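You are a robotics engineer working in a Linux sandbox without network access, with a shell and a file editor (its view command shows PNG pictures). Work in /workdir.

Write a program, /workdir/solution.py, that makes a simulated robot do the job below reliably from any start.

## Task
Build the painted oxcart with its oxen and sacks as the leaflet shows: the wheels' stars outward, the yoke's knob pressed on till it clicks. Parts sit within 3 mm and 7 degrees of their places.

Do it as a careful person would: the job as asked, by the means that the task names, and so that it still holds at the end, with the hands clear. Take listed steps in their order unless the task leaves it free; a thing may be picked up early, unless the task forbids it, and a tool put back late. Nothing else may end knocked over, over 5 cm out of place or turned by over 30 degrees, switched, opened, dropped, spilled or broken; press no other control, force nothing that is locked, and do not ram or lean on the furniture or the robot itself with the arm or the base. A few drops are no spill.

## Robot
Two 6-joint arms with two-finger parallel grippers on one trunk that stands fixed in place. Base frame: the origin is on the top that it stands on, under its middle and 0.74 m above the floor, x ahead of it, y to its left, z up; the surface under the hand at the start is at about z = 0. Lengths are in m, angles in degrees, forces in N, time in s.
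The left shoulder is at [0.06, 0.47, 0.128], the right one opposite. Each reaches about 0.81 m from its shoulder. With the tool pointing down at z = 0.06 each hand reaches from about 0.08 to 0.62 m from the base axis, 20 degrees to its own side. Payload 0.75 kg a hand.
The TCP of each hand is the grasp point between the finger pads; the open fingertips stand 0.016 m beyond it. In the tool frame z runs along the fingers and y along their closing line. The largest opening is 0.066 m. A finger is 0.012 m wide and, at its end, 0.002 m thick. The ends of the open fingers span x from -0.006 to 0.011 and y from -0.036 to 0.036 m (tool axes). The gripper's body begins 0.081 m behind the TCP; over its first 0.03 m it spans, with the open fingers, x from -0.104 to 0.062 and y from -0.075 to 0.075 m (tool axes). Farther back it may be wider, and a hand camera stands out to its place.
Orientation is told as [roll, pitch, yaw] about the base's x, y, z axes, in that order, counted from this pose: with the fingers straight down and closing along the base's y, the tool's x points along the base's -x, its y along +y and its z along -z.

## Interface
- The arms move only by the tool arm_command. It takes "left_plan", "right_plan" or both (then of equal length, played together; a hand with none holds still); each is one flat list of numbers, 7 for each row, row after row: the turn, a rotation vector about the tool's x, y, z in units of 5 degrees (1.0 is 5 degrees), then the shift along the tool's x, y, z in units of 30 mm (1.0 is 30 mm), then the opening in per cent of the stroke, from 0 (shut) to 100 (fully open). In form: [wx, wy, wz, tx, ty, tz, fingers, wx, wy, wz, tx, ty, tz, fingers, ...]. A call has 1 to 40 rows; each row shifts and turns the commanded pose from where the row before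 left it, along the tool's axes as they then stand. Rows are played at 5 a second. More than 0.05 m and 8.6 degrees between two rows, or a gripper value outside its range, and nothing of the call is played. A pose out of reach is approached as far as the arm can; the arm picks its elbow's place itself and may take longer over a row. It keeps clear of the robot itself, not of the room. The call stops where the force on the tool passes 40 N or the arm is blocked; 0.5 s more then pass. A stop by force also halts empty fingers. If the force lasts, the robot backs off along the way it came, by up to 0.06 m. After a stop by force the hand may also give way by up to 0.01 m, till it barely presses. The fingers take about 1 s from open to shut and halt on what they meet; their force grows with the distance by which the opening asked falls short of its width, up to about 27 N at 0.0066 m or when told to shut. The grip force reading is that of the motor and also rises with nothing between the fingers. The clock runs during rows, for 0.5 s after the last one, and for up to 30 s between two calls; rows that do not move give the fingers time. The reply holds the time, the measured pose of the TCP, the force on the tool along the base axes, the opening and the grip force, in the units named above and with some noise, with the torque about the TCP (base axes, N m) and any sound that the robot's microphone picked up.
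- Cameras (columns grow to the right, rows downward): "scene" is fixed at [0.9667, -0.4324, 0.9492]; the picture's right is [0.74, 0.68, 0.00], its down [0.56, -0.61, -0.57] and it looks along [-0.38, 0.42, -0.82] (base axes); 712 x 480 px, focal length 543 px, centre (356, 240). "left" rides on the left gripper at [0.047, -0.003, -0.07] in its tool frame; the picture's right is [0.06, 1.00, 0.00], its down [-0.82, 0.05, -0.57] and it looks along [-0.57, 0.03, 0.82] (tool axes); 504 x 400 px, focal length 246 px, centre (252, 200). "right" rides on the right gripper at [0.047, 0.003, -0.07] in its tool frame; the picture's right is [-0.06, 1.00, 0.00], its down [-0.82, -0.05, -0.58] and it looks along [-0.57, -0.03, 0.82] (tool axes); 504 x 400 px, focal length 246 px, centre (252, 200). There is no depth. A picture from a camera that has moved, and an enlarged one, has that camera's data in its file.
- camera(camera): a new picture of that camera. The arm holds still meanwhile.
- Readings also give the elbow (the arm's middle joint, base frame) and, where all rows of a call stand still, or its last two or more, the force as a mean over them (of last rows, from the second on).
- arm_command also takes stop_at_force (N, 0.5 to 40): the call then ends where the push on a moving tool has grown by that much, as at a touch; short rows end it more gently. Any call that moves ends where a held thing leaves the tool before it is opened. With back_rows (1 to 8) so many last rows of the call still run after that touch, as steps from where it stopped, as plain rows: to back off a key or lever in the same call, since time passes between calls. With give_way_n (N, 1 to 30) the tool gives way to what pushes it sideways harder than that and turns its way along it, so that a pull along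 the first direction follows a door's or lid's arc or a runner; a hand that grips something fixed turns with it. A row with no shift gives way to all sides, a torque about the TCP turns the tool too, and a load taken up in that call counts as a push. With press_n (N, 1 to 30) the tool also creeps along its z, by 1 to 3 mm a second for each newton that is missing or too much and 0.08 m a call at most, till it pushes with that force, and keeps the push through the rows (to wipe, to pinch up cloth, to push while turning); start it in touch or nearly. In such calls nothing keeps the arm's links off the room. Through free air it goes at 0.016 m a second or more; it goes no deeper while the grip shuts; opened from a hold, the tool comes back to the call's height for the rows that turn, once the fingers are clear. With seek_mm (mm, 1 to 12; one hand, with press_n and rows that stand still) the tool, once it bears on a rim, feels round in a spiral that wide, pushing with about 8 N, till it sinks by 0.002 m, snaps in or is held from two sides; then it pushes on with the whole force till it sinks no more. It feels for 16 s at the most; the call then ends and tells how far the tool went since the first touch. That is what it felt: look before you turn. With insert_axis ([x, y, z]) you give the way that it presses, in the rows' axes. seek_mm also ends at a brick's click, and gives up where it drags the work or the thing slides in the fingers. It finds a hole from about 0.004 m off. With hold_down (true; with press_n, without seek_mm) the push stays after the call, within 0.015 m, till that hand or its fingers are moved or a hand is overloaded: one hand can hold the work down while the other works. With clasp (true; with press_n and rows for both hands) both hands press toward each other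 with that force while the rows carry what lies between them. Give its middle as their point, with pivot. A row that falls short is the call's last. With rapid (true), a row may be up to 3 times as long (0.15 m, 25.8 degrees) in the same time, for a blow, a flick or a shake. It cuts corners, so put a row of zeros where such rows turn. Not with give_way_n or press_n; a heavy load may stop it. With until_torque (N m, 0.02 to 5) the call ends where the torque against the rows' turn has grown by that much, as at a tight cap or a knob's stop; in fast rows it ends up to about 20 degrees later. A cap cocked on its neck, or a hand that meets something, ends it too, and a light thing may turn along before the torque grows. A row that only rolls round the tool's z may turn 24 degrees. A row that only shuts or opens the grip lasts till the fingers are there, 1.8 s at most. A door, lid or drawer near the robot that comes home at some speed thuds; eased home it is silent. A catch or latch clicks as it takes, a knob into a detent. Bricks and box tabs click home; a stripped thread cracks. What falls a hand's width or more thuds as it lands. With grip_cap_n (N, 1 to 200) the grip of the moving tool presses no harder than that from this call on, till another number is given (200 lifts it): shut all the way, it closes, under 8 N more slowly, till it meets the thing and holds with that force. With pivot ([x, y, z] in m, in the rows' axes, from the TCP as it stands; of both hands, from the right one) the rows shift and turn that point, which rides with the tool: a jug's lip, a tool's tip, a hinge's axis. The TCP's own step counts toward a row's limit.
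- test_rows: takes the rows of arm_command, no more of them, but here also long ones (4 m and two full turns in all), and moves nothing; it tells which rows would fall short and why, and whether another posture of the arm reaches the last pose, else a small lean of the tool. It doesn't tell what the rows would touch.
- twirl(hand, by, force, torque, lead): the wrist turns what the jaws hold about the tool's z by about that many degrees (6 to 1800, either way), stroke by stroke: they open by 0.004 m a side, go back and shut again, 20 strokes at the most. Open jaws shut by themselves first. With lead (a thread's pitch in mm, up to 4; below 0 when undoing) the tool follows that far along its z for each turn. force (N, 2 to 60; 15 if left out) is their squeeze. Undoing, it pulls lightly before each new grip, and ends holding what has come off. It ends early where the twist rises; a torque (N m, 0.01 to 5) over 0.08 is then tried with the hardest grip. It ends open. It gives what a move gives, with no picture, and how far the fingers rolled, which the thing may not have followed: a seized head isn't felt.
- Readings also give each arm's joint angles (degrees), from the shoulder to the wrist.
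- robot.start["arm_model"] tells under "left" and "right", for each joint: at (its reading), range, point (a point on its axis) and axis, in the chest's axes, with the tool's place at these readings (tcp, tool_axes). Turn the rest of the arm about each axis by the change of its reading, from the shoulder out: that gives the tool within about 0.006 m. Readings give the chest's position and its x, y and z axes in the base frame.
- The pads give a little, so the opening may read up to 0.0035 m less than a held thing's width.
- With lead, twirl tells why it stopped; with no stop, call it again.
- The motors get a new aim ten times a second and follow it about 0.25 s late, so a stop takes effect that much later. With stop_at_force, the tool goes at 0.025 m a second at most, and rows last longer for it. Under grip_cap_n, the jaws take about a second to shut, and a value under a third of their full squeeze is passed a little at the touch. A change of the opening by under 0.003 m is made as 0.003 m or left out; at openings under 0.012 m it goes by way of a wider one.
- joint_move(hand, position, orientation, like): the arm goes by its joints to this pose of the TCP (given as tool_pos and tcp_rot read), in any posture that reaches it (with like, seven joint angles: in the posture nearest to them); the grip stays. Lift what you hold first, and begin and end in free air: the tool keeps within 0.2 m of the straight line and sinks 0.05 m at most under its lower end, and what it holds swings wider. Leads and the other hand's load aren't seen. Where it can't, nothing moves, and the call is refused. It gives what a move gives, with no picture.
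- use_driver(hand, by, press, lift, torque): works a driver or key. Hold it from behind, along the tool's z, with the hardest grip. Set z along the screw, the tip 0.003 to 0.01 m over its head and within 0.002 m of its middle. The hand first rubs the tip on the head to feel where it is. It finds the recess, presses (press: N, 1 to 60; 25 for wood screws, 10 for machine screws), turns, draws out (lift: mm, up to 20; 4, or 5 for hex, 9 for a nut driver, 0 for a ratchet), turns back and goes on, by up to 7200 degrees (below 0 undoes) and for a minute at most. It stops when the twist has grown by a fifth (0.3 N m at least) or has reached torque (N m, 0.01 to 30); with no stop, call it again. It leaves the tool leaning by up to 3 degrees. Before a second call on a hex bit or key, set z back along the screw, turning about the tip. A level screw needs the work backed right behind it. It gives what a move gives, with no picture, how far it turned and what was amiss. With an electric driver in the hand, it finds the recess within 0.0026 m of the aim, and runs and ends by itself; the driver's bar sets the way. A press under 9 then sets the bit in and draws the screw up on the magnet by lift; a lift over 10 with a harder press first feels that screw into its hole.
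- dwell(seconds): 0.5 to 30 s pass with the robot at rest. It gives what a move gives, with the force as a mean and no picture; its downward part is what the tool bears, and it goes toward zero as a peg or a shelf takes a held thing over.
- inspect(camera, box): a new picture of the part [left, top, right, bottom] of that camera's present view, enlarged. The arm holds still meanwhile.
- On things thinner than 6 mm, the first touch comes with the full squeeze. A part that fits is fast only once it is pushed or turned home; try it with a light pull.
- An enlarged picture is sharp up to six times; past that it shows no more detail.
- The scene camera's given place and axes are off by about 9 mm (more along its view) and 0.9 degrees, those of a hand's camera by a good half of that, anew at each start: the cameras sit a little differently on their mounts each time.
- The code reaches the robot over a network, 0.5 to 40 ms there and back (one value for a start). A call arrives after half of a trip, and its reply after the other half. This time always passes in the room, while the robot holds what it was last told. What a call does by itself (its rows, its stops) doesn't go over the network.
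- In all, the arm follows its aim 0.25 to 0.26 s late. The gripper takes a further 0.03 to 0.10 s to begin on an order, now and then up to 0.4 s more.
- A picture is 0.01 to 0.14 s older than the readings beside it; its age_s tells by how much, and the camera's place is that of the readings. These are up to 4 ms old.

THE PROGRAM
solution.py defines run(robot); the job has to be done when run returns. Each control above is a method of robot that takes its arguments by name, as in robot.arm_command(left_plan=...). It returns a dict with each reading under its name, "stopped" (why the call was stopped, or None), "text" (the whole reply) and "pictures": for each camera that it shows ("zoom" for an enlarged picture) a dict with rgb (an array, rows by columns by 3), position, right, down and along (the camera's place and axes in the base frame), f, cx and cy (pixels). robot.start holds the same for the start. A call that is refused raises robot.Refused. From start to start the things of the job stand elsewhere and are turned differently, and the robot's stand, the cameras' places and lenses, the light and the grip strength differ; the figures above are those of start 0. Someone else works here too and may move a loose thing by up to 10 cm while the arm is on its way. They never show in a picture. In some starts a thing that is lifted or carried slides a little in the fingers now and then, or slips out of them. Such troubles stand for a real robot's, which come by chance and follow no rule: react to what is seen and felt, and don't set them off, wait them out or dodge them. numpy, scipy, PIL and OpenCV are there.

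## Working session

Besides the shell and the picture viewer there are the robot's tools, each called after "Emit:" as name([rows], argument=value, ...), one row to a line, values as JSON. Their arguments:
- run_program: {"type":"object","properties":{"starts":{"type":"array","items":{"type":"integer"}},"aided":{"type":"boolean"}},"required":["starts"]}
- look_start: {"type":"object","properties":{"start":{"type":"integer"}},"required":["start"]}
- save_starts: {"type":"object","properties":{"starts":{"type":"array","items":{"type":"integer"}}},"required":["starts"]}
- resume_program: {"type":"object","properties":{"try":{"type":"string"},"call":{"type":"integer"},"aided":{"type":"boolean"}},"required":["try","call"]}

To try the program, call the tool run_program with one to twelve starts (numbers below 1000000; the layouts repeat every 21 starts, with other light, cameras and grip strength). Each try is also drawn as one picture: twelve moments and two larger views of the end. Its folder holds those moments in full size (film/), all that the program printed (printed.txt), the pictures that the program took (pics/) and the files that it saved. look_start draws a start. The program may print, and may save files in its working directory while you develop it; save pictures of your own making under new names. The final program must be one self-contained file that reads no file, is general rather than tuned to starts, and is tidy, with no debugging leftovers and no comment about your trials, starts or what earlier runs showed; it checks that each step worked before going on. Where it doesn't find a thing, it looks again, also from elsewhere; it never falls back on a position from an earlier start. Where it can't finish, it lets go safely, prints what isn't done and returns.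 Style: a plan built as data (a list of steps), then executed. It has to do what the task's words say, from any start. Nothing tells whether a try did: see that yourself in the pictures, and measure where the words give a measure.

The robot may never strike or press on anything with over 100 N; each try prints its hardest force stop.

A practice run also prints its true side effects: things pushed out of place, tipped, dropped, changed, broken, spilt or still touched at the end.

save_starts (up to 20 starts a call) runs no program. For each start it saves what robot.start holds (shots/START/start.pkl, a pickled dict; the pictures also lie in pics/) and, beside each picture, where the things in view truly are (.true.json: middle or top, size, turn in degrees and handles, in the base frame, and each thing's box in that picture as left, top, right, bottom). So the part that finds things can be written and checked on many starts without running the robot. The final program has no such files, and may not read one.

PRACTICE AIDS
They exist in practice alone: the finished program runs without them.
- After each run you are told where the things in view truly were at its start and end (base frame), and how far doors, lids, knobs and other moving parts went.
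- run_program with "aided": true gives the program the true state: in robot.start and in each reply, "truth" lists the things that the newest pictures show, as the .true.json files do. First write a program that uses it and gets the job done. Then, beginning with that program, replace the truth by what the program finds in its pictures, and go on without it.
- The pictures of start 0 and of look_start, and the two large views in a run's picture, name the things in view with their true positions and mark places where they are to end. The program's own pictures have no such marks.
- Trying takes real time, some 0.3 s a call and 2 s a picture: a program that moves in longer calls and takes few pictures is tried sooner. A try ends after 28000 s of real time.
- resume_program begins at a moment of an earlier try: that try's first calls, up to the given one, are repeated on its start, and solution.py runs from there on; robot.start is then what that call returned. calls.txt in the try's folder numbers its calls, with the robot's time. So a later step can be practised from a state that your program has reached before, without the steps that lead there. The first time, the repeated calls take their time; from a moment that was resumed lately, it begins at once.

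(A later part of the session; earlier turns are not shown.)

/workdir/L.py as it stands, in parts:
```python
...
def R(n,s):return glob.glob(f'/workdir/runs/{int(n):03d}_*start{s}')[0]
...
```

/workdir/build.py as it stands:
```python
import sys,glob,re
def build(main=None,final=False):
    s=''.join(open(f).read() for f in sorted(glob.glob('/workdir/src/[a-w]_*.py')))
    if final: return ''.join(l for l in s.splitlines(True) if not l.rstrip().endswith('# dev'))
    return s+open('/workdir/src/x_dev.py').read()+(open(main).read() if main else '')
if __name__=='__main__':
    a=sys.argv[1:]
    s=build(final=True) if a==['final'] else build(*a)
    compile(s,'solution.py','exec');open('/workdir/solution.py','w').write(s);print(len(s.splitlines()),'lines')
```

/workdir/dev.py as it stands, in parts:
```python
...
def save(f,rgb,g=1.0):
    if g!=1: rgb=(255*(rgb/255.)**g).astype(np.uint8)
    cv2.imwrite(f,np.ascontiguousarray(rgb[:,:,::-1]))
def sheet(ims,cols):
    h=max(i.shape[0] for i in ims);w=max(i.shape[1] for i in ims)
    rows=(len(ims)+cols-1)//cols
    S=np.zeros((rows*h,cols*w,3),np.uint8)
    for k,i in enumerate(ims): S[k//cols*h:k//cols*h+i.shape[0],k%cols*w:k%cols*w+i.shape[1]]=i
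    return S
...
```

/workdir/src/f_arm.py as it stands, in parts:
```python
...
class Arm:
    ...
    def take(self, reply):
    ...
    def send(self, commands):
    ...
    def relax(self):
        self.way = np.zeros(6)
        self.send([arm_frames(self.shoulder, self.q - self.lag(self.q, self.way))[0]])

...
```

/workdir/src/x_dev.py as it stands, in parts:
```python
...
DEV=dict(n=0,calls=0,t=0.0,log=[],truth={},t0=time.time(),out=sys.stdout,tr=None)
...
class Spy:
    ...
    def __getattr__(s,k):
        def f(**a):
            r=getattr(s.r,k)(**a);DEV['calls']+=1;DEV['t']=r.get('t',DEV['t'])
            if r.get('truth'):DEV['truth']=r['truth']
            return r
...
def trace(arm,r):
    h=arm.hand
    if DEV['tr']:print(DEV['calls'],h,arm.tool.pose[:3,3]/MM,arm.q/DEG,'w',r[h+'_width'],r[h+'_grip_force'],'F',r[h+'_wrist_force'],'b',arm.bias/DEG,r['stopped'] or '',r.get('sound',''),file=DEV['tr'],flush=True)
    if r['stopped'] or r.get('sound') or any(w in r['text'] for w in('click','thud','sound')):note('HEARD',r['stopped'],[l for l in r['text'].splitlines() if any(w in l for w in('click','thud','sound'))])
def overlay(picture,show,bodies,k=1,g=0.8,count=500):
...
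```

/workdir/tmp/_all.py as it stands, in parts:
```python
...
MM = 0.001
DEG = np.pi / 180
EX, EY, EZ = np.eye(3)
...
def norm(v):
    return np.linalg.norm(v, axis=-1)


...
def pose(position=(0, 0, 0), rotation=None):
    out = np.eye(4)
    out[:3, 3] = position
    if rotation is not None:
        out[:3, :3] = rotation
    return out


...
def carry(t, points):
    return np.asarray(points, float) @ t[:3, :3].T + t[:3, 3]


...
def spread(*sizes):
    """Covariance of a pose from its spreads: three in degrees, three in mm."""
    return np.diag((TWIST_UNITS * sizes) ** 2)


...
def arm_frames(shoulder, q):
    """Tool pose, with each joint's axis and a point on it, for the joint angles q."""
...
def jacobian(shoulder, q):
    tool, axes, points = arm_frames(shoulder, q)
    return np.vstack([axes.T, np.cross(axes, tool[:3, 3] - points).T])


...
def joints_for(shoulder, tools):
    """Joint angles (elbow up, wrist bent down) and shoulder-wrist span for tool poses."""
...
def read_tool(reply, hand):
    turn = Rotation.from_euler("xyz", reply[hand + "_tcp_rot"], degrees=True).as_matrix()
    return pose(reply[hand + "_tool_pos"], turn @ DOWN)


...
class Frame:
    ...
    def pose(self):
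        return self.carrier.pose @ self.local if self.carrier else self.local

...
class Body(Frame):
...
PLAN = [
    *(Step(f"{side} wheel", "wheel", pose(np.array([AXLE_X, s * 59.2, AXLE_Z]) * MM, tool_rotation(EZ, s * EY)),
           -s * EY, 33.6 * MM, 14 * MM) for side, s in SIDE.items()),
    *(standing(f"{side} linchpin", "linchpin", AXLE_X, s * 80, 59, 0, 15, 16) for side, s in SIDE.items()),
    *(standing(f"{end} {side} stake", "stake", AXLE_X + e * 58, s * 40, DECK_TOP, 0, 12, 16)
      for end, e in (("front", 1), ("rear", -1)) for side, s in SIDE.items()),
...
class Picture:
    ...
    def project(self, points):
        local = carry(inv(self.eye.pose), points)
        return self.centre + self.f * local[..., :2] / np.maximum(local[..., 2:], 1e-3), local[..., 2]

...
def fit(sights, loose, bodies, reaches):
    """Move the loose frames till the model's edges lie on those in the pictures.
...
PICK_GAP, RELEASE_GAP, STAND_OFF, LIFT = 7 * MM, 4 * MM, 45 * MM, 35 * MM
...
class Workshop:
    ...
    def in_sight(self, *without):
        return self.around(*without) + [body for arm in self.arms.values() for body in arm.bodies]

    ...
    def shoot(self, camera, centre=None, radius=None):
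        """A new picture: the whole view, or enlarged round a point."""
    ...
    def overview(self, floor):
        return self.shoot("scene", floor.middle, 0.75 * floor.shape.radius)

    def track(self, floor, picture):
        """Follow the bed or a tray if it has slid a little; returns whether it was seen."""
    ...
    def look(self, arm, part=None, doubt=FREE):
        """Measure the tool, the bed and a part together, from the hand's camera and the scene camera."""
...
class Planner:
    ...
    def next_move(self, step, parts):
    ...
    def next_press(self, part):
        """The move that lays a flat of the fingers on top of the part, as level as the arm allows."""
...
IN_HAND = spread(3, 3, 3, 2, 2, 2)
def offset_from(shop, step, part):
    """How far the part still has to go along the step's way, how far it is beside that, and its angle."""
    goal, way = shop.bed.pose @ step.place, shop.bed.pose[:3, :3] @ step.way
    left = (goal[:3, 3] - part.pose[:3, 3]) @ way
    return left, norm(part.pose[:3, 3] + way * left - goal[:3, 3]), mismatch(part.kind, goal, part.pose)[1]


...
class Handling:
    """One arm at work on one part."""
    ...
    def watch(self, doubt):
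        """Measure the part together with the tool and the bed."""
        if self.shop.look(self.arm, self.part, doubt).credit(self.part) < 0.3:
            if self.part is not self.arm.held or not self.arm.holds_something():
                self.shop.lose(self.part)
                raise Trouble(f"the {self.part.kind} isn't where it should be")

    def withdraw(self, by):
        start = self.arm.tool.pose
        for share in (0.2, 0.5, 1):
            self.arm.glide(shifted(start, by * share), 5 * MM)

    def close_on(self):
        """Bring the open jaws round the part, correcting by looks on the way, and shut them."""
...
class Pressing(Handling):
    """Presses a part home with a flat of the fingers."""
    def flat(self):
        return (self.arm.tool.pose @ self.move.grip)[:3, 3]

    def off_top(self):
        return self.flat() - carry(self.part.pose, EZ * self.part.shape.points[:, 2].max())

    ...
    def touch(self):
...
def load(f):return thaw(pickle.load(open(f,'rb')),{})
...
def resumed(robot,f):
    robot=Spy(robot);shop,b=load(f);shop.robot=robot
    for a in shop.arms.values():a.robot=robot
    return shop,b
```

```bash
cd /workdir && grep -rh HEARD runs/01[15]_*/out.txt | grep -v "\[\]" | head -3 | cut -c1-250; cat > tmp/r1.py <<'E'
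def run(robot):
    shop,b=resumed(robot,'/workdir/runs/017_start4/at2002.pkl')
    knob=[p for p in shop.things if p.kind=='knob'][0]
    p=Pressing(shop,b.planner.next_press(knob));arm=p.arm
    p.touch()
    def cmd():return joints_for(arm.shoulder,arm.command)[0]
    while (cmd()-arm.q)[1]<0.3*DEG:arm.send([arm_frames(arm.shoulder,cmd()+np.eye(6)[1]*.4*DEG)[0]])
    for F in (5,10,15,20,25,30):
        r=shop.robot.arm_command(**{arm.hand+'_plan':[0]*7*3},press_n=F,insert_axis=(-arm.tool.pose[2,:3]).tolist(),hold_down=True)
        arm.take(r);print(F,r['t'],p.off_top()/MM,arm.wrench[3:],r['stopped'],[l for l in r['text'].splitlines() if not l.startswith(('left_','right_','chest','t:'))])
        if r['stopped']:break
    print(list(r.keys()))
    p.watch(IN_HAND);arm.command=read_tool(r,arm.hand)
    r=shop.robot.arm_command(**{arm.hand+'_plan':[0,0,0,*(arm.tool.pose[2,:3]*.5),0]*8});arm.take(r)
    p.watch(IN_HAND);print(offset_from(shop,PLAN[-1],knob))
E
python3 build.py tmp/r1.py
```

```text
[409 420] HEARD None ['heard: thud']
[1505 1337] HEARD None ['heard: thud']
[1506 1339] HEARD None ['heard: thud, thud']
2248 lines
```

Emit:
resume_program(try="runs/017_start4", call=2002, aided=true)

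```text
start 4: the program ran to its end; ended at 1862 s after 32 calls; force stops 0; side effects: none; picture: runs/024_start4/film.png
truly, at the start (base frame, m): oxcart bed middle [0.476, 0.036, 0.056], turned 87.0 degrees; oxcart wheel middle [0.399, -0.365, 0.061], turned -88.0 degrees; linchpin middle [0.337, -0.318, 0.025], turned -94.0 degrees; grooved stake middle [0.5, -0.296, 0.045], turned 93.0 degrees; grooved stake middle [0.497, -0.236, 0.045], turned 93.0 degrees; cart side middle [0.395, -0.291, 0.034], turned -177.0 degrees; cart gate middle [0.35, -0.194, 0.04], turned 93.0 degrees; toy coffee sack middle [0.436, -0.209, 0.044], turned 37.0 degrees; white ox middle [0.573, -0.159, 0.05], turned -169.0 degrees; oxcart wheel middle [0.408, 0.457, 0.061], turned -83.0 degrees; linchpin middle [0.635, 0.279, 0.025], turned -167.0 degrees; grooved stake middle [0.521, 0.407, 0.045], turned 97.0 degrees; grooved stake middle [0.528, 0.348, 0.045], turned 97.0 degrees; cart side middle [0.418, 0.384, 0.034], turned -173.0 degrees; cart gate middle [0.39, 0.28, 0.04], turned 97.0 degrees; toy coffee sack middle [0.464, 0.317, 0.044], turned 94.0 degrees
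truly, at the end (base frame, m): oxcart bed middle [0.419, 0.016, 0.056], turned 86.0 degrees; oxcart wheel middle [0.34, -0.042, 0.068], turned 176.0 degrees; linchpin middle [0.339, -0.058, 0.074], turned -87.0 degrees; grooved stake middle [0.399, -0.022, 0.112], turned 174.0 degrees; grooved stake middle [0.284, -0.015, 0.112], turned 175.0 degrees; cart side middle [0.342, -0.019, 0.116], turned -4.0 degrees; cart gate middle [0.287, 0.026, 0.122], turned 86.0 degrees; toy coffee sack middle [0.317, 0.023, 0.126], turned 53.0 degrees; white ox middle [0.504, -0.029, 0.057], turned 87.0 degrees; grooved stake middle [0.405, 0.058, 0.112], turned -4.0 degrees; grooved stake middle [0.289, 0.065, 0.112], turned -4.0 degrees; cart side middle [0.346, 0.061, 0.116], turned 176.0 degrees; cart gate middle [0.402, 0.018, 0.122], turned 86.0 degrees; toy coffee sack middle [0.373, 0.019, 0.126], turned 72.0 degrees; black ox middle [0.509, 0.05, 0.057], turned 86.0 degrees; ox yoke middle [0.533, 0.009, 0.099], turned 86.0 degrees
5 1849.8 [ 0.32 -1.59  0.33] [-11.2   8.1   7. ] None ["left joints allow a turn about the tool's z of: [250.0, -90.0]"]
10 1851.0 [ 1.02 -2.32  0.32] [-5.9  7.2 11.1] None ["left joints allow a turn about the tool's z of: [250.0, -90.0]"]
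15 1852.2 [ 1.91 -3.28  0.42] [-5.6  6.4 14.2] None ["left joints allow a turn about the tool's z of: [250.0, -90.0]"]
20 1853.3 [ 2.62 -3.87  0.45] [-5.   6.  17.8] None ["left joints allow a turn about the tool's z of: [250.0, -90.0]"]
25 1854.5 [ 3.11 -4.23  0.47] [-7.4  9.4 23. ] None ["left joints allow a turn about the tool's z of: [250.0, -100.0]"]
30 1855.6 [ 3.32 -4.49  0.49] [-14.5  10.6  26.5] None ["left joints allow a turn about the tool's z of: [240.0, -100.0]"]
['stopped', 'text', 't', 'left_tool_pos', 'left_tcp_rot', 'left_wrist_force', 'left_mean force', 'left_still pressing with', 'left_torque', 'left_width', 'left_grip_force', 'left_joint angles', 'left_elbow', 'right_tool_pos', 'right_tcp_rot', 'right_wrist_force', 'right_mean force', 'right_torque', 'right_width', 'right_grip_force', 'right_joint angles', 'right_elbow', "left joints allow a turn about the tool's z of", 'chest position', 'chest axes', 'truth', 'pictures']
(np.float64(0.002002806690807243), np.float64(0.0006896560231616279), np.float64(0.05308537836044215))
```

```bash
cd /workdir && ./py - <<'E'
from L import *
ims=[]
for r,k in ((20,0),(20,-2),(20,-1),(24,0),(24,-2),(24,-1)):
    shop,arm,P,marks,parts,tr=load(sorted(glob.glob(R(r,4)+'/look*.pkl'))[k])
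    u=P[2].project(carry(shop.bed.pose,[.115,0,.108]))[0].round().astype(int)
    ims.append(cv2.resize(P[2].rgb[u[1]-65:u[1]+65,u[0]-65:u[0]+65],None,fx=3,fy=3,interpolation=cv2.INTER_CUBIC))
save('tmp/m1.png',sheet(ims,3))
E
```

```text
(no output)
```

View /workdir/tmp/m1.png

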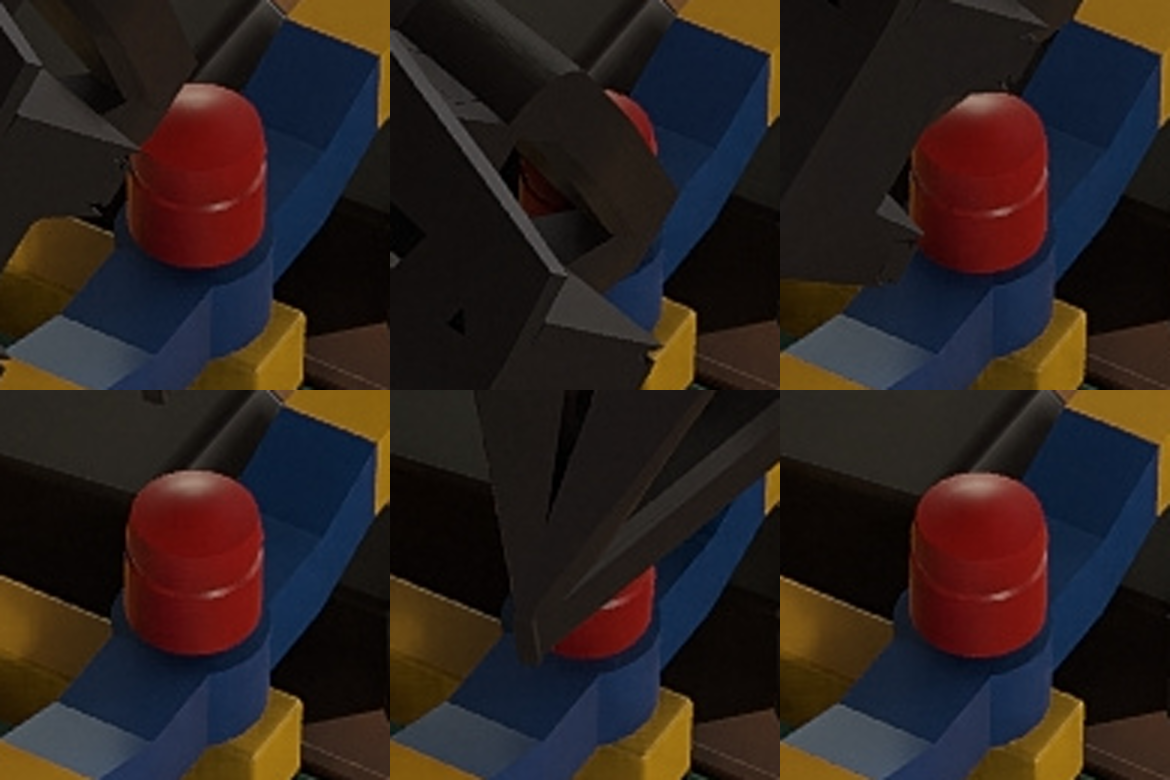

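```bash
cd /workdir && grep -rhoE '"name": "yoke knob"[^}]*' shots/*/pics/*.true.json start0/pics/*.json 2>/dev/null | head -3; python3 - <<'E'
import json,glob
n=0
for f in glob.glob('/workdir/shots/*/**/*.true.json',recursive=True):
    d=json.load(open(f));d=d if isinstance(d,list) else d.get('things',d)
    for t in d:
        if isinstance(t,dict) and 'knob' in t.get('name','') and n<3:print(t);n+=1
E
sed -i "s/any(w in r\['text'\] for w in('click','thud','sound'))/'heard' in r['text']/; s/if any(w in l for w in('click','thud','sound'))/if 'heard' in l/" src/x_dev.py
sed -i "s/            if r.get('truth'):DEV/            if 'heard' in r['text'] and k!='arm_command':note('HEARD',k,r.get('heard'))\n            if r.get('truth'):DEV/" src/x_dev.py
cat > tmp/r1.py <<'E'
def run(robot):
    shop,b=resumed(robot,'/workdir/runs/017_start4/at2002.pkl');DEV['out']=open('out.txt','w')
    knob=[p for p in shop.things if p.kind=='knob'][0]
    def height():
        shop.track(shop.bed,shop.overview(shop.bed));P=shop.shoot('scene',knob.middle,.01);t=Body('knob',shop.bed.pose@PLAN[-1].place@pose(EZ*MM))
        fit([(P,t)],{t:spread(.01,.01,.01,.05,.05,5)},shop.in_sight(knob),(2,1,.5));return round(-offset_from(shop,PLAN[-1],t)[0]/MM,2)
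    for rep in range(2):
        print('h',height())
        p=Pressing(shop,b.planner.next_press(knob));arm=p.arm
        p.touch()
        def cmd():return joints_for(arm.shoulder,arm.command)[0]
        for F in range(3,62,3):
            ff=np.r_[np.cross(p.flat()-arm.tool.pose[:3,3],-EZ),-EZ]@jacobian(arm.shoulder,arm.q)/arm.STIFFNESS*[1,1,.7,1,1,1]
            if (cmd()-arm.q)[1]<0.3*DEG:ff=ff*np.eye(6)[1]
            try:arm.send([arm_frames(arm.shoulder,cmd()+3*ff)[0]])
            except Trouble as t:print(t);break
            print(F,p.off_top()/MM,arm.wrench[3:],'d',((cmd()-arm.q)/DEG)[1:4],[l for l in arm.heard.splitlines() if 'heard' in l]);arm.heard=''
            if norm(p.off_top())>14*MM or norm(arm.wrench[3:])>35:break
        arm.relax();p.withdraw(LIFT*EZ);p.watch(IN_HAND)
    print('h',height())
    m=b.planner.next_move(PLAN[-1],[knob]);p=Handling(shop,m);p.close_on();p.withdraw(EZ*.02);print('width',p.arm.width);shop.look(p.arm,knob)
E
python3 build.py tmp/r1.py
```

```text
2255 lines
```

Emit:
resume_program(try="runs/017_start4", call=2002, aided=true)

```text
start 4: the program ran to its end; ended at 1915 s after 100 calls; force stops 1, the hardest at 42 N; side effects: cart knob is still touched; picture: runs/025_start4/film.png
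truly, at the start (base frame, m): oxcart bed middle [0.476, 0.036, 0.056], turned 87.0 degrees; oxcart wheel middle [0.399, -0.365, 0.061], turned -88.0 degrees; linchpin middle [0.337, -0.318, 0.025], turned -94.0 degrees; grooved stake middle [0.5, -0.296, 0.045], turned 93.0 degrees; grooved stake middle [0.497, -0.236, 0.045], turned 93.0 degrees; cart side middle [0.395, -0.291, 0.034], turned -177.0 degrees; cart gate middle [0.35, -0.194, 0.04], turned 93.0 degrees; toy coffee sack middle [0.436, -0.209, 0.044], turned 37.0 degrees; white ox middle [0.573, -0.159, 0.05], turned -169.0 degrees; oxcart wheel middle [0.408, 0.457, 0.061], turned -83.0 degrees; linchpin middle [0.635, 0.279, 0.025], turned -167.0 degrees; grooved stake middle [0.521, 0.407, 0.045], turned 97.0 degrees; grooved stake middle [0.528, 0.348, 0.045], turned 97.0 degrees; cart side middle [0.418, 0.384, 0.034], turned -173.0 degrees; cart gate middle [0.39, 0.28, 0.04], turned 97.0 degrees; toy coffee sack middle [0.464, 0.317, 0.044], turned 94.0 degrees
truly, at the end (base frame, m): oxcart bed middle [0.417, 0.016, 0.058], turned 86.0 degrees; oxcart wheel middle [0.338, -0.043, 0.069], turned 176.0 degrees; linchpin middle [0.337, -0.059, 0.075], turned -87.0 degrees; grooved stake middle [0.397, -0.023, 0.113], turned 174.0 degrees; cart gate middle [0.285, 0.026, 0.122], turned 86.0 degrees; toy coffee sack middle [0.315, 0.023, 0.127], turned 52.0 degrees; white ox middle [0.502, -0.03, 0.06], turned 87.0 degrees; grooved stake middle [0.403, 0.057, 0.113], turned -4.0 degrees; grooved stake middle [0.287, 0.065, 0.112], turned -4.0 degrees; cart side middle [0.345, 0.061, 0.117], turned 176.0 degrees; cart gate middle [0.4, 0.018, 0.124], turned 86.0 degrees; toy coffee sack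 middle [0.37, 0.018, 0.127], turned 72.0 degrees; black ox middle [0.508, 0.049, 0.06], turned 86.0 degrees; ox yoke middle [0.531, 0.008, 0.102], turned 86.0 degrees; yoke knob middle [0.531, 0.008, 0.115], turned -157.0 degrees; left cart board middle [0.477, -0.252, 0.016], turned 93.0 degrees
h -1.37
3 [-0.93  0.06  0.43] [-7.   4.   6.4] d [ 0.04 -0.42  0.49] []
6 [-0.62 -0.15  0.33] [-10.1   7.8   7.4] d [ 0.37 -0.39  0.84] []
9 [-0.58 -0.44  0.32] [ 0.9  1.9 10.8] d [0.64 0.08 0.95] []
12 [-0.2  -0.15 -0.07] [-9.7  8.2 13.5] d [1.03 0.28 1.25] []
15 [ 0.31 -0.04 -0.3 ] [-7.9  7.  14.7] d [1.4  0.63 1.21] []
18 [ 0.41 -0.11 -0.4 ] [-12.8   9.1  18.5] d [1.78 0.98 1.17] []
21 [ 0.52 -0.22 -0.41] [-0.6  3.  20.8] d [2.21 1.17 1.45] []
24 [ 0.52 -0.2  -0.41] [-2.2  4.3 23.6] d [2.61 1.42 1.69] []
27 [ 0.53 -0.24 -0.49] [-3.1  3.8 25.5] d [3.03 1.58 2.09] []
30 [ 0.55 -0.14 -0.69] [-2.8  1.8 27.9] d [3.44 1.77 2.36] []
33 [ 0.68 -0.05 -0.69] [-2.3  2.3 29.2] d [3.89 1.94 2.63] []
the left arm was stopped: stopped in row 1 (left hand): the force on the tool passed its limit at 42 N (the readings are from after the stop); the commanded pose is now the measured one
h -1.4
3 [-1.73 -0.5  -0.9 ] [-7.9  3.7  5.1] d [ 1.25 -0.12  0.39] ['heard: snap']
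6 [-1.44 -0.38 -0.99] [-3.   3.3  7.1] d [1.64 0.15 0.59] []
9 [-1.45 -0.41 -0.98] [-7.2  4.5 10.4] d [2.09 0.31 0.87] []
12 [-1.21 -0.61 -0.9 ] [-1.2  2.  13.5] d [2.48 0.55 1.25] []
15 [-1.24 -0.62 -0.99] [-7.8  6.3 15.5] d [2.88 0.77 1.52] []
18 [-1.12 -0.6  -1.01] [ 0.2  1.  18. ] d [3.28 1.   1.81] []
21 [-1.2  -0.61 -1.1 ] [ 0.7 -0.8 21.1] d [3.7  1.12 2.32] []
24 [-0.74 -0.65 -1.2 ] [ 3.1  0.1 26. ] d [4.14 1.3  2.62] []
27 [-0.69 -0.64 -1.21] [ 0.1  1.4 27.4] d [4.57 1.5  2.86] []
30 [-0.33 -0.82 -1.33] [ 4.9 -0.3 30.4] d [4.93 1.81 3.07] []
33 [-0.3  -0.83 -1.33] [ 3.   0.5 33.9] d [5.38 1.98 3.35] []
36 [-0.2  -0.81 -1.42] [ 7.7 -3.4 37.3] d [5.76 2.22 3.64] []
h -1.23
width 0.0146
```

```bash
cd /workdir && wc -l src/*.py && cat src/j_work.py
```

```text
   173 src/a_geom.py
   171 src/b_shape.py
   182 src/c_parts.py
   180 src/d_see.py
   152 src/e_find.py
   165 src/f_arm.py
   177 src/g_plan.py
   302 src/h_shop.py
   254 src/i_move.py
   223 src/j_work.py
   191 src/k_run.py
    64 src/x_dev.py
  2234 total


# ---------------------------------------------------------------- carrying out a move

IN_HAND = spread(3, 3, 3, 2, 2, 2)


def offset_from(shop, step, part):
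    """How far the part still has to go along the step's way, how far it is beside that, and its angle."""
    goal, way = shop.bed.pose @ step.place, shop.bed.pose[:3, :3] @ step.way
    left = (goal[:3, 3] - part.pose[:3, 3]) @ way
    return left, norm(part.pose[:3, 3] + way * left - goal[:3, 3]), mismatch(part.kind, goal, part.pose)[1]


def on_its_way(shop, step, part):
    """Whether the part is lined up with a deep seat, or already in it."""
    left, aside, angle = offset_from(shop, step, part)
    return step.depth > 8 * MM and left < step.depth + step.lead + 5 * MM and aside < 5 * MM and angle < 15 * DEG


class Handling:
    """One arm at work on one part."""

    def __init__(self, shop, move):
        self.shop, self.move, self.arm, self.part, self.step = shop, move, move.arm, move.part, move.step

    def watch(self, doubt):
        """Measure the part together with the tool and the bed."""
        if self.shop.look(self.arm, self.part, doubt).credit(self.part) < 0.3:
            if self.part is not self.arm.held or not self.arm.holds_something():
                self.shop.lose(self.part)
                raise Trouble(f"the {self.part.kind} isn't where it should be")

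    def withdraw(self, by):
        start = self.arm.tool.pose
        for share in (0.2, 0.5, 1):
            self.arm.glide(shifted(start, by * share), 5 * MM)

    def close_on(self):
        """Bring the open jaws round the part, correcting by looks on the way, and shut them."""
        arm, part, pick = self.arm, self.part, self.move.pick
        grip = self.move.grip if part.carrier else inv(part.pose) @ pick.tool
        arm.opening = pick.opening
        self.shop.travel(arm, shifted(part.pose @ grip, pick.way_out * STAND_OFF))
        for share in (0.7, 0.4, 0.15, 0):
            if share in (0.7, 0.15):
                self.watch(FREE)
                distance, angle = gap_between(part.pose @ grip, pick.tool)
                if distance > 0.015 or angle > 15 * DEG:
                    raise Trouble(f"the {part.kind} lies otherwise than it seemed")
            arm.glide(shifted(part.pose @ grip, pick.way_out * STAND_OFF * share), 6 * MM)
            arm.way_out = pick.way_out * STAND_OFF * (1 - share)
        arm.settle(part.pose @ grip)
        miss = carry(inv(arm.tool.pose) @ part.pose @ grip, PINCH) - PINCH
        arm.grip(0)
        note("grasp miss", miss / MM, "width", arm.width / MM, self.move.width / MM)  # dev
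        if not arm.holds_something() or abs(arm.width - self.move.width - 2 * MM) > 10 * MM:
            arm.grip(pick.opening)
            raise Trouble(f"the jaws didn't get hold of the {part.kind}")
        arm.held, part.carrier, part.local = part, arm.tool, shifted(inv(self.move.grip), miss * [1, 0, 1])

    def take(self):
        arm, part = self.arm, self.part
        self.close_on()
        if not (self.step and on_its_way(self.shop, self.step, part)):
            skin, heights = carry(part.pose, part.shape.skin(4 * MM)), LIFT + np.arange(4) * 0.015
            room = clearance(skin + np.multiply.outer(heights, EZ)[:, None], self.shop.around(part), 5 * MM).min(1)
            self.withdraw(EZ * heights[room.argmax()])
        arm.way_out = None
        self.watch(FREE)
        note("in hand", twist_between(inv(self.move.grip), part.local) / TWIST_UNITS)  # dev

    def hand_over(self):
        arm, put = self.arm, self.move.put
        self.shop.travel(arm, put.tool)
        arm.settle(put.tool, 3 * MM)
        taking = Handling(self.shop, self.move.receiver)
        taking.close_on()
        arm.held = taking.arm.way_out = None
        arm.grip(put.opening)
        self.withdraw(put.way_out * STAND_OFF)
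        self.shop.park(arm)
        taking.watch(FREE)


class Fitting(Handling):
    """Sets a held part in its place."""

    def __init__(self, shop, move):
        super().__init__(shop, move)
        self.goal = Frame(inv(shop.bed.pose) @ move.put.tool @ inv(move.grip), shop.bed)

    @property
    def way(self):
        return self.shop.bed.pose[:3, :3] @ self.step.way

    def aim(self, back, aside=0.0):
        """The tool pose that holds the part this far before its place."""
        tool = shifted(self.goal.pose, aside - self.way * back) @ inv(self.part.local)
        if self.arm.joints(tool)[1] > LONGEST_SPAN + 4 * MM:
            raise Trouble(f"the {self.part.kind} can't be set in from this grip")
        return tool

    def to_go(self):
        return (self.goal.pose[:3, 3] - self.part.pose[:3, 3]) @ self.way

    def off_line(self):
        return self.part.pose[:3, 3] + self.way * self.to_go() - self.goal.pose[:3, 3]

    def tilt(self):
        return twist_between(self.goal.pose, self.part.pose)[:3]

    def feed(self, until, snag, aside):
        """Go in by steps till the part is that near or goes no further; line it up well before where it may snag."""
        stalls, pauses = 0, 3
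        for _ in range(40):
            left = self.to_go()
            if left < until + 0.5 * MM or stalls >= (3 if left > 2.5 * MM else 2):
                return
            stride = np.clip(min(abs(left - snag), left) / 2, 2 * MM, 12 * MM if left > snag else 8 * MM)
            pause = pauses > 0 and MM < left - snag < 5 * MM and norm(self.off_line() - aside) > 0.8 * MM
            back = left - 0.4 * MM if pause else max(left - stride, until - 0.3 * MM) - 1.5 * MM * stalls
            self.arm.glide(self.aim(back, aside * (left > snag - 3 * MM)), 3 * MM, 0.5 * (back > self.step.depth))
            self.arm.way_out = self.way * min(self.to_go() - self.step.depth - self.step.lead, 0)
            stalls, pauses = stalls + 1 if left - self.to_go() < 0.5 * MM and not pause else 0, pauses - pause
            note("  feed", self.to_go() / MM, self.off_line() / MM, self.tilt() / DEG)  # dev

    def insert(self):
        """Feed the part in; where it catches, draw it back and try again a little to one side."""
        arm, part, depth = self.arm, self.part, self.step.depth
        across, (aside, drift), snag = np.linalg.svd(self.way[None])[2][1:], np.zeros((2, 3)), depth
        self.feed(depth + 7 * MM, snag, aside)
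        self.watch(IN_HAND)
        for attempt in range(1, 13):
            for until in [depth - 7 * MM] * int(self.to_go() > depth - 5 * MM > 0.025) + [0]:
                self.feed(until, snag, aside)
                self.watch(IN_HAND)
                dip = np.cross(self.way, self.tilt())
                skew = norm(dip) * part.shape.radius * (depth > 0.03)
                caught = self.to_go() + skew > max(depth - 3.5 * MM, 3 * MM)
                if caught:
                    break
            note("try", attempt, self.to_go() / MM, self.off_line() / MM, self.tilt() / DEG, "in hand", twist_between(inv(self.move.grip), self.part.local) / TWIST_UNITS)  # dev
            if not caught and self.is_home(attempt):
                return
            aside = 0.3 * MM * (attempt - 1) ** 0.5 * np.array([np.cos(2.4 * attempt), np.sin(2.4 * attempt)]) @ across
            if caught and part.kind in ("side", "gate") and norm(dip) > 1.5 * DEG:
                drift = drift + 1.1 * MM * unit(dip)
            aside, snag = aside + drift * caught, depth if caught or depth < 8 * MM else self.to_go()
            back = snag + 6 * MM + skew * caught
            arm.glide(shifted(arm.tool.pose, self.way * (self.to_go() - back)), 3 * MM, 0)
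            arm.glide(self.aim(back, aside), 3 * MM, 0.4 * (back > depth))
        raise Trouble(f"the {part.kind} doesn't go in")

    def is_home(self, attempt):
        """Whether the part may be let go; one that is well in an upright seat drops the last bit by itself."""
        if not self.step.depth:
            return self.step.name == "a free place" or norm(self.off_line()) < (0.8 + 0.2 * attempt) * MM
        if self.part.kind in OXEN:
            return norm(self.off_line()) < (1.4 + 0.2 * attempt) * MM
        if self.part.kind == "wheel":
            return self.to_go() < (0.7 + 0.2 * attempt) * MM
        return self.to_go() < (2 + attempt) * MM

    def set_in(self):
        arm, part, step, put = self.arm, self.part, self.step, self.move.put
        if not on_its_way(self.shop, step, part) or norm(self.tilt()) > 20 * DEG:
            self.shop.travel(arm, self.aim(step.depth + step.lead))
            self.watch(IN_HAND)
            arm.settle(self.aim(step.depth + step.lead), 2 * MM, 2)
        self.insert()
        arm.relax()
        part.ride_on(None)
        if part.kind in OXEN + SNUG and step.depth:
            part.pose = nearest_twin(part.kind, self.shop.bed.pose @ step.place, part.pose)
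        arm.held, arm.way_out = None, put.way_out * STAND_OFF
        arm.grip(put.opening)
        self.withdraw(arm.way_out)
        arm.way_out = None
        self.watch(IN_HAND)
        note("left at", twist_between(nearest_twin(part.kind, step.place, self.goal.local), inv(self.shop.bed.pose) @ part.pose) / TWIST_UNITS)  # dev


class Pressing(Handling):
    """Presses a part home with a flat of the fingers."""

    def flat(self):
        return (self.arm.tool.pose @ self.move.grip)[:3, 3]

    def off_top(self):
        return self.flat() - carry(self.part.pose, EZ * self.part.shape.points[:, 2].max())

    def aim(self, height):
        """The tool pose that has the flat this high over the part."""
        tool = self.move.pick.tool
        return shifted(tool, self.flat() - self.off_top() + EZ * height - (tool @ self.move.grip)[:3, 3])

    def touch(self):
        arm = self.arm
        arm.opening = self.move.pick.opening
        self.shop.travel(arm, self.aim(LIFT))
        arm.way_out = LIFT * EZ
        for height in np.array([20, 12, 6, 3, 1]) * MM:
            if height in (20 * MM, 6 * MM):
                self.watch(IN_HAND)
            arm.glide(self.aim(min(height, self.off_top()[2] - 0.3 * MM)), 3 * MM, 0.5 * (height > 2 * MM))
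            note("  touch", self.off_top() / MM)  # dev

    def press(self):
        """Bear down harder and harder till it clicks, as long as the tips stay near the part's middle."""
        arm = self.arm
        self.touch()
        for force in (3, 6, 9, 12, 15, 18, 21, 24, 27, 30, 33, 35, 37, 37):
            if "click" in arm.heard or norm(self.off_top()[:2]) > 4 * MM or self.off_top()[2] < -8 * MM:
                break
            arm.bear(-EZ * force, self.tip())
            note("  press", force, self.off_top() / MM, arm.wrench)  # dev
        self.shop.look(arm, Body("knob", self.part.pose))  # dev
        note("! pressed", force, self.off_top() / MM)  # dev
        arm.relax()
        self.withdraw(arm.way_out)
        arm.way_out = None
        self.watch(IN_HAND)
```

```bash
cd /workdir && cat src/f_arm.py && cat tmp/r1.py
```

```text
# ---------------------------------------------------------------- one arm

STROKE = 0.066
PINCH, TIP = np.array([[4, 0, 12.5], [4, 0, 16]]) * MM
# Flats of the fingers to press with, each with its z facing out, and the opening that leaves a groove along it.
FLATS = ((pose(TIP), 7 * MM), (pose(np.array([-9, 0, -6]) * MM, rot(EY * -69 * DEG)), 0.0))
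GRIPPER = (("finger -1", -1), ("finger 1", 1), ("palm", 0), ("lens", 0))


class Trouble(Exception):
    """Something didn't go as planned; the step is taken up again from a fresh look."""


class Arm:
    """Drives one soft arm, and learns from its pictures how far its readings are off."""

    STRAY = spread(0.3, 0.3, 0.3, 1.3, 1.3, 1.3)
    STIFFNESS = np.array([43, 265, 227, 78, 37, 10.4])
    DEAD_BAND = np.array([0.04, 0.1, 0.07, 0.12, 0.12, 0.2]) * DEG

    def __init__(self, robot, hand):
        self.robot, self.hand, start = robot, hand, robot.start
        self.q, reading = read_joints(start, hand), read_tool(start, hand)
        self.shoulder = np.array(start["chest position"]) + [0.06, 0.47 * SIDE[hand], 0]
        self.tool = Frame(reading)
        self.eye = Frame(inv(reading) @ camera_pose(start["pictures"][hand]), self.tool)
        self.links = [Body("link"), Body("link")]
        self.bodies = [Body(kind, pose(), self.tool) for kind, _ in GRIPPER] + self.links
        self.fingers = self.bodies[:2]
        self.held, self.opening, self.heard = None, STROKE, ""
        # While the hand is among the things: the shift that gets it clear.
        self.way_out = None
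        # Offsets of the six joints, of the arm's base, of the tool, and what strays from these near the last look.
        self.offsets, self.anchor = np.zeros(24), reading
        self.doubt = np.diag(np.r_[np.full(6, 2 * DEG) ** 2, np.diag(spread(0.3, 0.3, 0.3, 14, 14, 3)),
                                   np.diag(spread(0.5, 0.5, 0.5, 1.5, 1.5, 1.5)), np.diag(self.STRAY)])
        self.way, self.bias, self.play = np.zeros((3, 6))
        self.command = arm_frames(self.shoulder, self.q - self.lag(self.q, self.way))[0]
        self.take(start)

    # -- where the tool truly is

    def nearness(self, tool):
        distance, angle = gap_between(tool, self.anchor)
        return np.exp(-distance / 0.25 - angle / 1.5)

    def mounts(self, offsets):
        return nudged(pose(self.shoulder), offsets[6:12]), nudged(pose(), offsets[12:18])

    def tool_at(self, q, offsets=None):
        offsets = self.offsets if offsets is None else offsets
        base, tip = self.mounts(offsets)
        tool = base @ arm_frames((0, 0, 0), q + offsets[:6])[0] @ tip
        return nudged(tool, offsets[18:] * self.nearness(tool))

    def joints(self, tools):
        """Joint readings and spans that put the tool at these poses."""
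        base, tip = self.mounts(self.offsets)
        q, span = joints_for(np.zeros(3), inv(base) @ tools @ inv(tip))
        return q - self.offsets[:6], span

    def expect(self):
        """Make ready for a look from here; returns the covariance of the tool's pose."""
        keep = np.r_[np.ones(18), np.full(6, min(self.nearness(self.tool.pose), 0.985))]
        self.offsets, self.doubt, self.anchor = self.offsets * keep, self.doubt * np.outer(keep, keep), self.tool.pose
        self.doubt[18:, 18:] += (1 - keep[-1] ** 2) * self.STRAY
        self.tool.pose = self.tool_at(self.q)
        slopes = self.slopes()
        return slopes @ self.doubt @ slopes.T

    def slopes(self):
        here = self.tool_at(self.q)
        return np.array([twist_between(here, self.tool_at(self.q, self.offsets + 1e-4 * e)) for e in np.eye(24)]).T / 1e-4

    def learn(self, covariance):
        """Take in that a look has put the tool where it now stands."""
        slopes = self.slopes()
        expected = slopes @ self.doubt @ slopes.T
        gain = self.doubt @ slopes.T @ np.linalg.inv(expected)
        self.anchor = self.tool.pose
        for _ in range(3):
            self.offsets = self.offsets + gain @ twist_between(self.tool_at(self.q), self.tool.pose)
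        self.doubt = self.doubt - gain @ (expected - covariance) @ gain.T

    def take(self, reply):
        rough = read_joints(reply, self.hand)
        miss = twist_between(arm_frames(self.shoulder, rough)[0], read_tool(reply, self.hand))
        scale = TWIST_UNITS * [0.05, 0.05, 0.05, 0.1, 0.1, 0.1]
        rate = jacobian(self.shoulder, rough) / scale[:, None]
        self.q = rough + np.linalg.solve(rate.T @ rate + np.eye(6) / (0.1 * DEG) ** 2, rate.T @ (miss / scale))
        self.width, self.tool.pose = reply[self.hand + "_width"], self.tool_at(self.q)
        self.wrench = np.r_[reply[self.hand + "_torque"], reply[self.hand + "_wrist_force"]]
        for s, finger in zip(BOTH, self.fingers):
            finger.local = pose(EY * s * self.width / 2)
        _, axes, points = arm_frames(self.shoulder + self.offsets[9:12], self.q + self.offsets[:6])
        for link, a, b in zip(self.links, points[1:3], points[[2, 4]]):
            link.pose = pose(a, tool_rotation(axes[1], np.cross(b - a, axes[1])))

    # -- moving

    def lag(self, q, way):
        """How far weight and friction leave each joint from its command when it has moved this way."""
        load = gravity_torques(q)
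        friction = [0.2, 0.45, 0.45, 0.2, 0.35, 0.33] + np.abs(load) * [0, 0.11, 0, 1.2, 0.3, 0]
        return (load * [0, 0.17, 0.05, 1.2, 0.7, 0] - way * friction) * DEG + self.bias + way * self.play

    def send(self, commands):
        rows = []
        for command in commands:
            for place in line(self.command, command, 0.045, 8 * DEG):
                move, self.command = inv(self.command) @ place, place
                rows.append([*rotvec(move[:3, :3]) / (5 * DEG), *move[:3, 3] / 0.03, 100 * self.opening / STROKE])
        for first in range(0, len(rows), 40):
            reply = self.robot.arm_command(**{self.hand + "_plan": np.ravel(rows[first:first + 40]).round(6).tolist()})
            self.take(reply)
            self.heard += reply["text"]
            trace(self, reply)  # dev
            if reply["stopped"]:
                self.command, self.way = read_tool(reply, self.hand), 0 * self.way
                raise Trouble(f"the {self.hand} arm was stopped: {reply['stopped']}")

    def follow(self, path, gain=0.6):
        """Run through joint readings with commands that allow for the lag; gain is how much of the miss to learn."""
        way, slack, commands = self.way, self.q, []
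        for q in path:
            way = np.where(np.abs(q - slack) > self.DEAD_BAND, np.sign(q - slack), way)
            slack = np.clip(slack, q - self.DEAD_BAND, q + self.DEAD_BAND)
            if not commands and (way != self.way)[1:3].any():
                commands.append(self.q - self.lag(self.q, 0.75 * way + 0.25 * self.way))
            commands.append(q - self.lag(q, way))
        self.way = way
        self.send([arm_frames(self.shoulder, q)[0] for q in commands])
        miss = np.clip(self.q - path[-1], -DEG, DEG)
        gain = np.where((miss * way > 0.4 * DEG) & (self.STIFFNESS > 200), 0.6, gain)
        self.bias = np.clip(self.bias + 0.65 * gain * miss, -2.5 * DEG, 2.5 * DEG)
        self.play = np.clip(self.play + 0.35 * gain * miss * way, -0.6 * DEG, 0.6 * DEG)

    def path_through(self, tools):
        return self.joints(np.array([nudged(tool, -self.offsets[18:] * self.nearness(tool)) for tool in tools]))[0]

    def glide(self, target, step=0.008, gain=0.6):
        self.follow(self.path_through(line(self.tool.pose, target, step, 4 * DEG)), gain)

    def settle(self, target, within=1.0 * MM, tries=4):
        for _ in range(tries):
            if gap_between(self.tool.pose, target)[0] > within:
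                self.glide(target)

    def bear(self, force, point, q):
        """Command the joints so far beyond these angles that they bear on the point with this force."""
        torques = np.r_[np.cross(point - self.tool.pose[:3, 3], force), force] @ jacobian(self.shoulder, q + self.offsets[:6])
        self.send([arm_frames(self.shoulder, q - self.lag(q, 0) + torques / self.STIFFNESS)[0]])

    def relax(self):
        self.way = np.zeros(6)
        self.send([arm_frames(self.shoulder, self.q - self.lag(self.q, self.way))[0]])

    def grip(self, opening):
        self.opening = float(np.clip(opening, 0, STROKE))
        self.send([self.command])

    def holds_something(self):
        return self.opening == 0 and self.width > 2.2 * MM
def run(robot):
    shop,b=resumed(robot,'/workdir/runs/017_start4/at2002.pkl');DEV['out']=open('out.txt','w')
    knob=[p for p in shop.things if p.kind=='knob'][0]
    def height():
        shop.track(shop.bed,shop.overview(shop.bed));P=shop.shoot('scene',knob.middle,.01);t=Body('knob',shop.bed.pose@PLAN[-1].place@pose(EZ*MM))
        fit([(P,t)],{t:spread(.01,.01,.01,.05,.05,5)},shop.in_sight(knob),(2,1,.5));return round(-offset_from(shop,PLAN[-1],t)[0]/MM,2)
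    for rep in range(2):
        print('h',height())
        p=Pressing(shop,b.planner.next_press(knob));arm=p.arm
        p.touch()
        def cmd():return joints_for(arm.shoulder,arm.command)[0]
        for F in range(3,62,3):
            ff=np.r_[np.cross(p.flat()-arm.tool.pose[:3,3],-EZ),-EZ]@jacobian(arm.shoulder,arm.q)/arm.STIFFNESS*[1,1,.7,1,1,1]
            if (cmd()-arm.q)[1]<0.3*DEG:ff=ff*np.eye(6)[1]
            try:arm.send([arm_frames(arm.shoulder,cmd()+3*ff)[0]])
            except Trouble as t:print(t);break
            print(F,p.off_top()/MM,arm.wrench[3:],'d',((cmd()-arm.q)/DEG)[1:4],[l for l in arm.heard.splitlines() if 'heard' in l]);arm.heard=''
            if norm(p.off_top())>14*MM or norm(arm.wrench[3:])>35:break
        arm.relax();p.withdraw(LIFT*EZ);p.watch(IN_HAND)
    print('h',height())
    m=b.planner.next_move(PLAN[-1],[knob]);p=Handling(shop,m);p.close_on();p.withdraw(EZ*.02);print('width',p.arm.width);shop.look(p.arm,knob)
```

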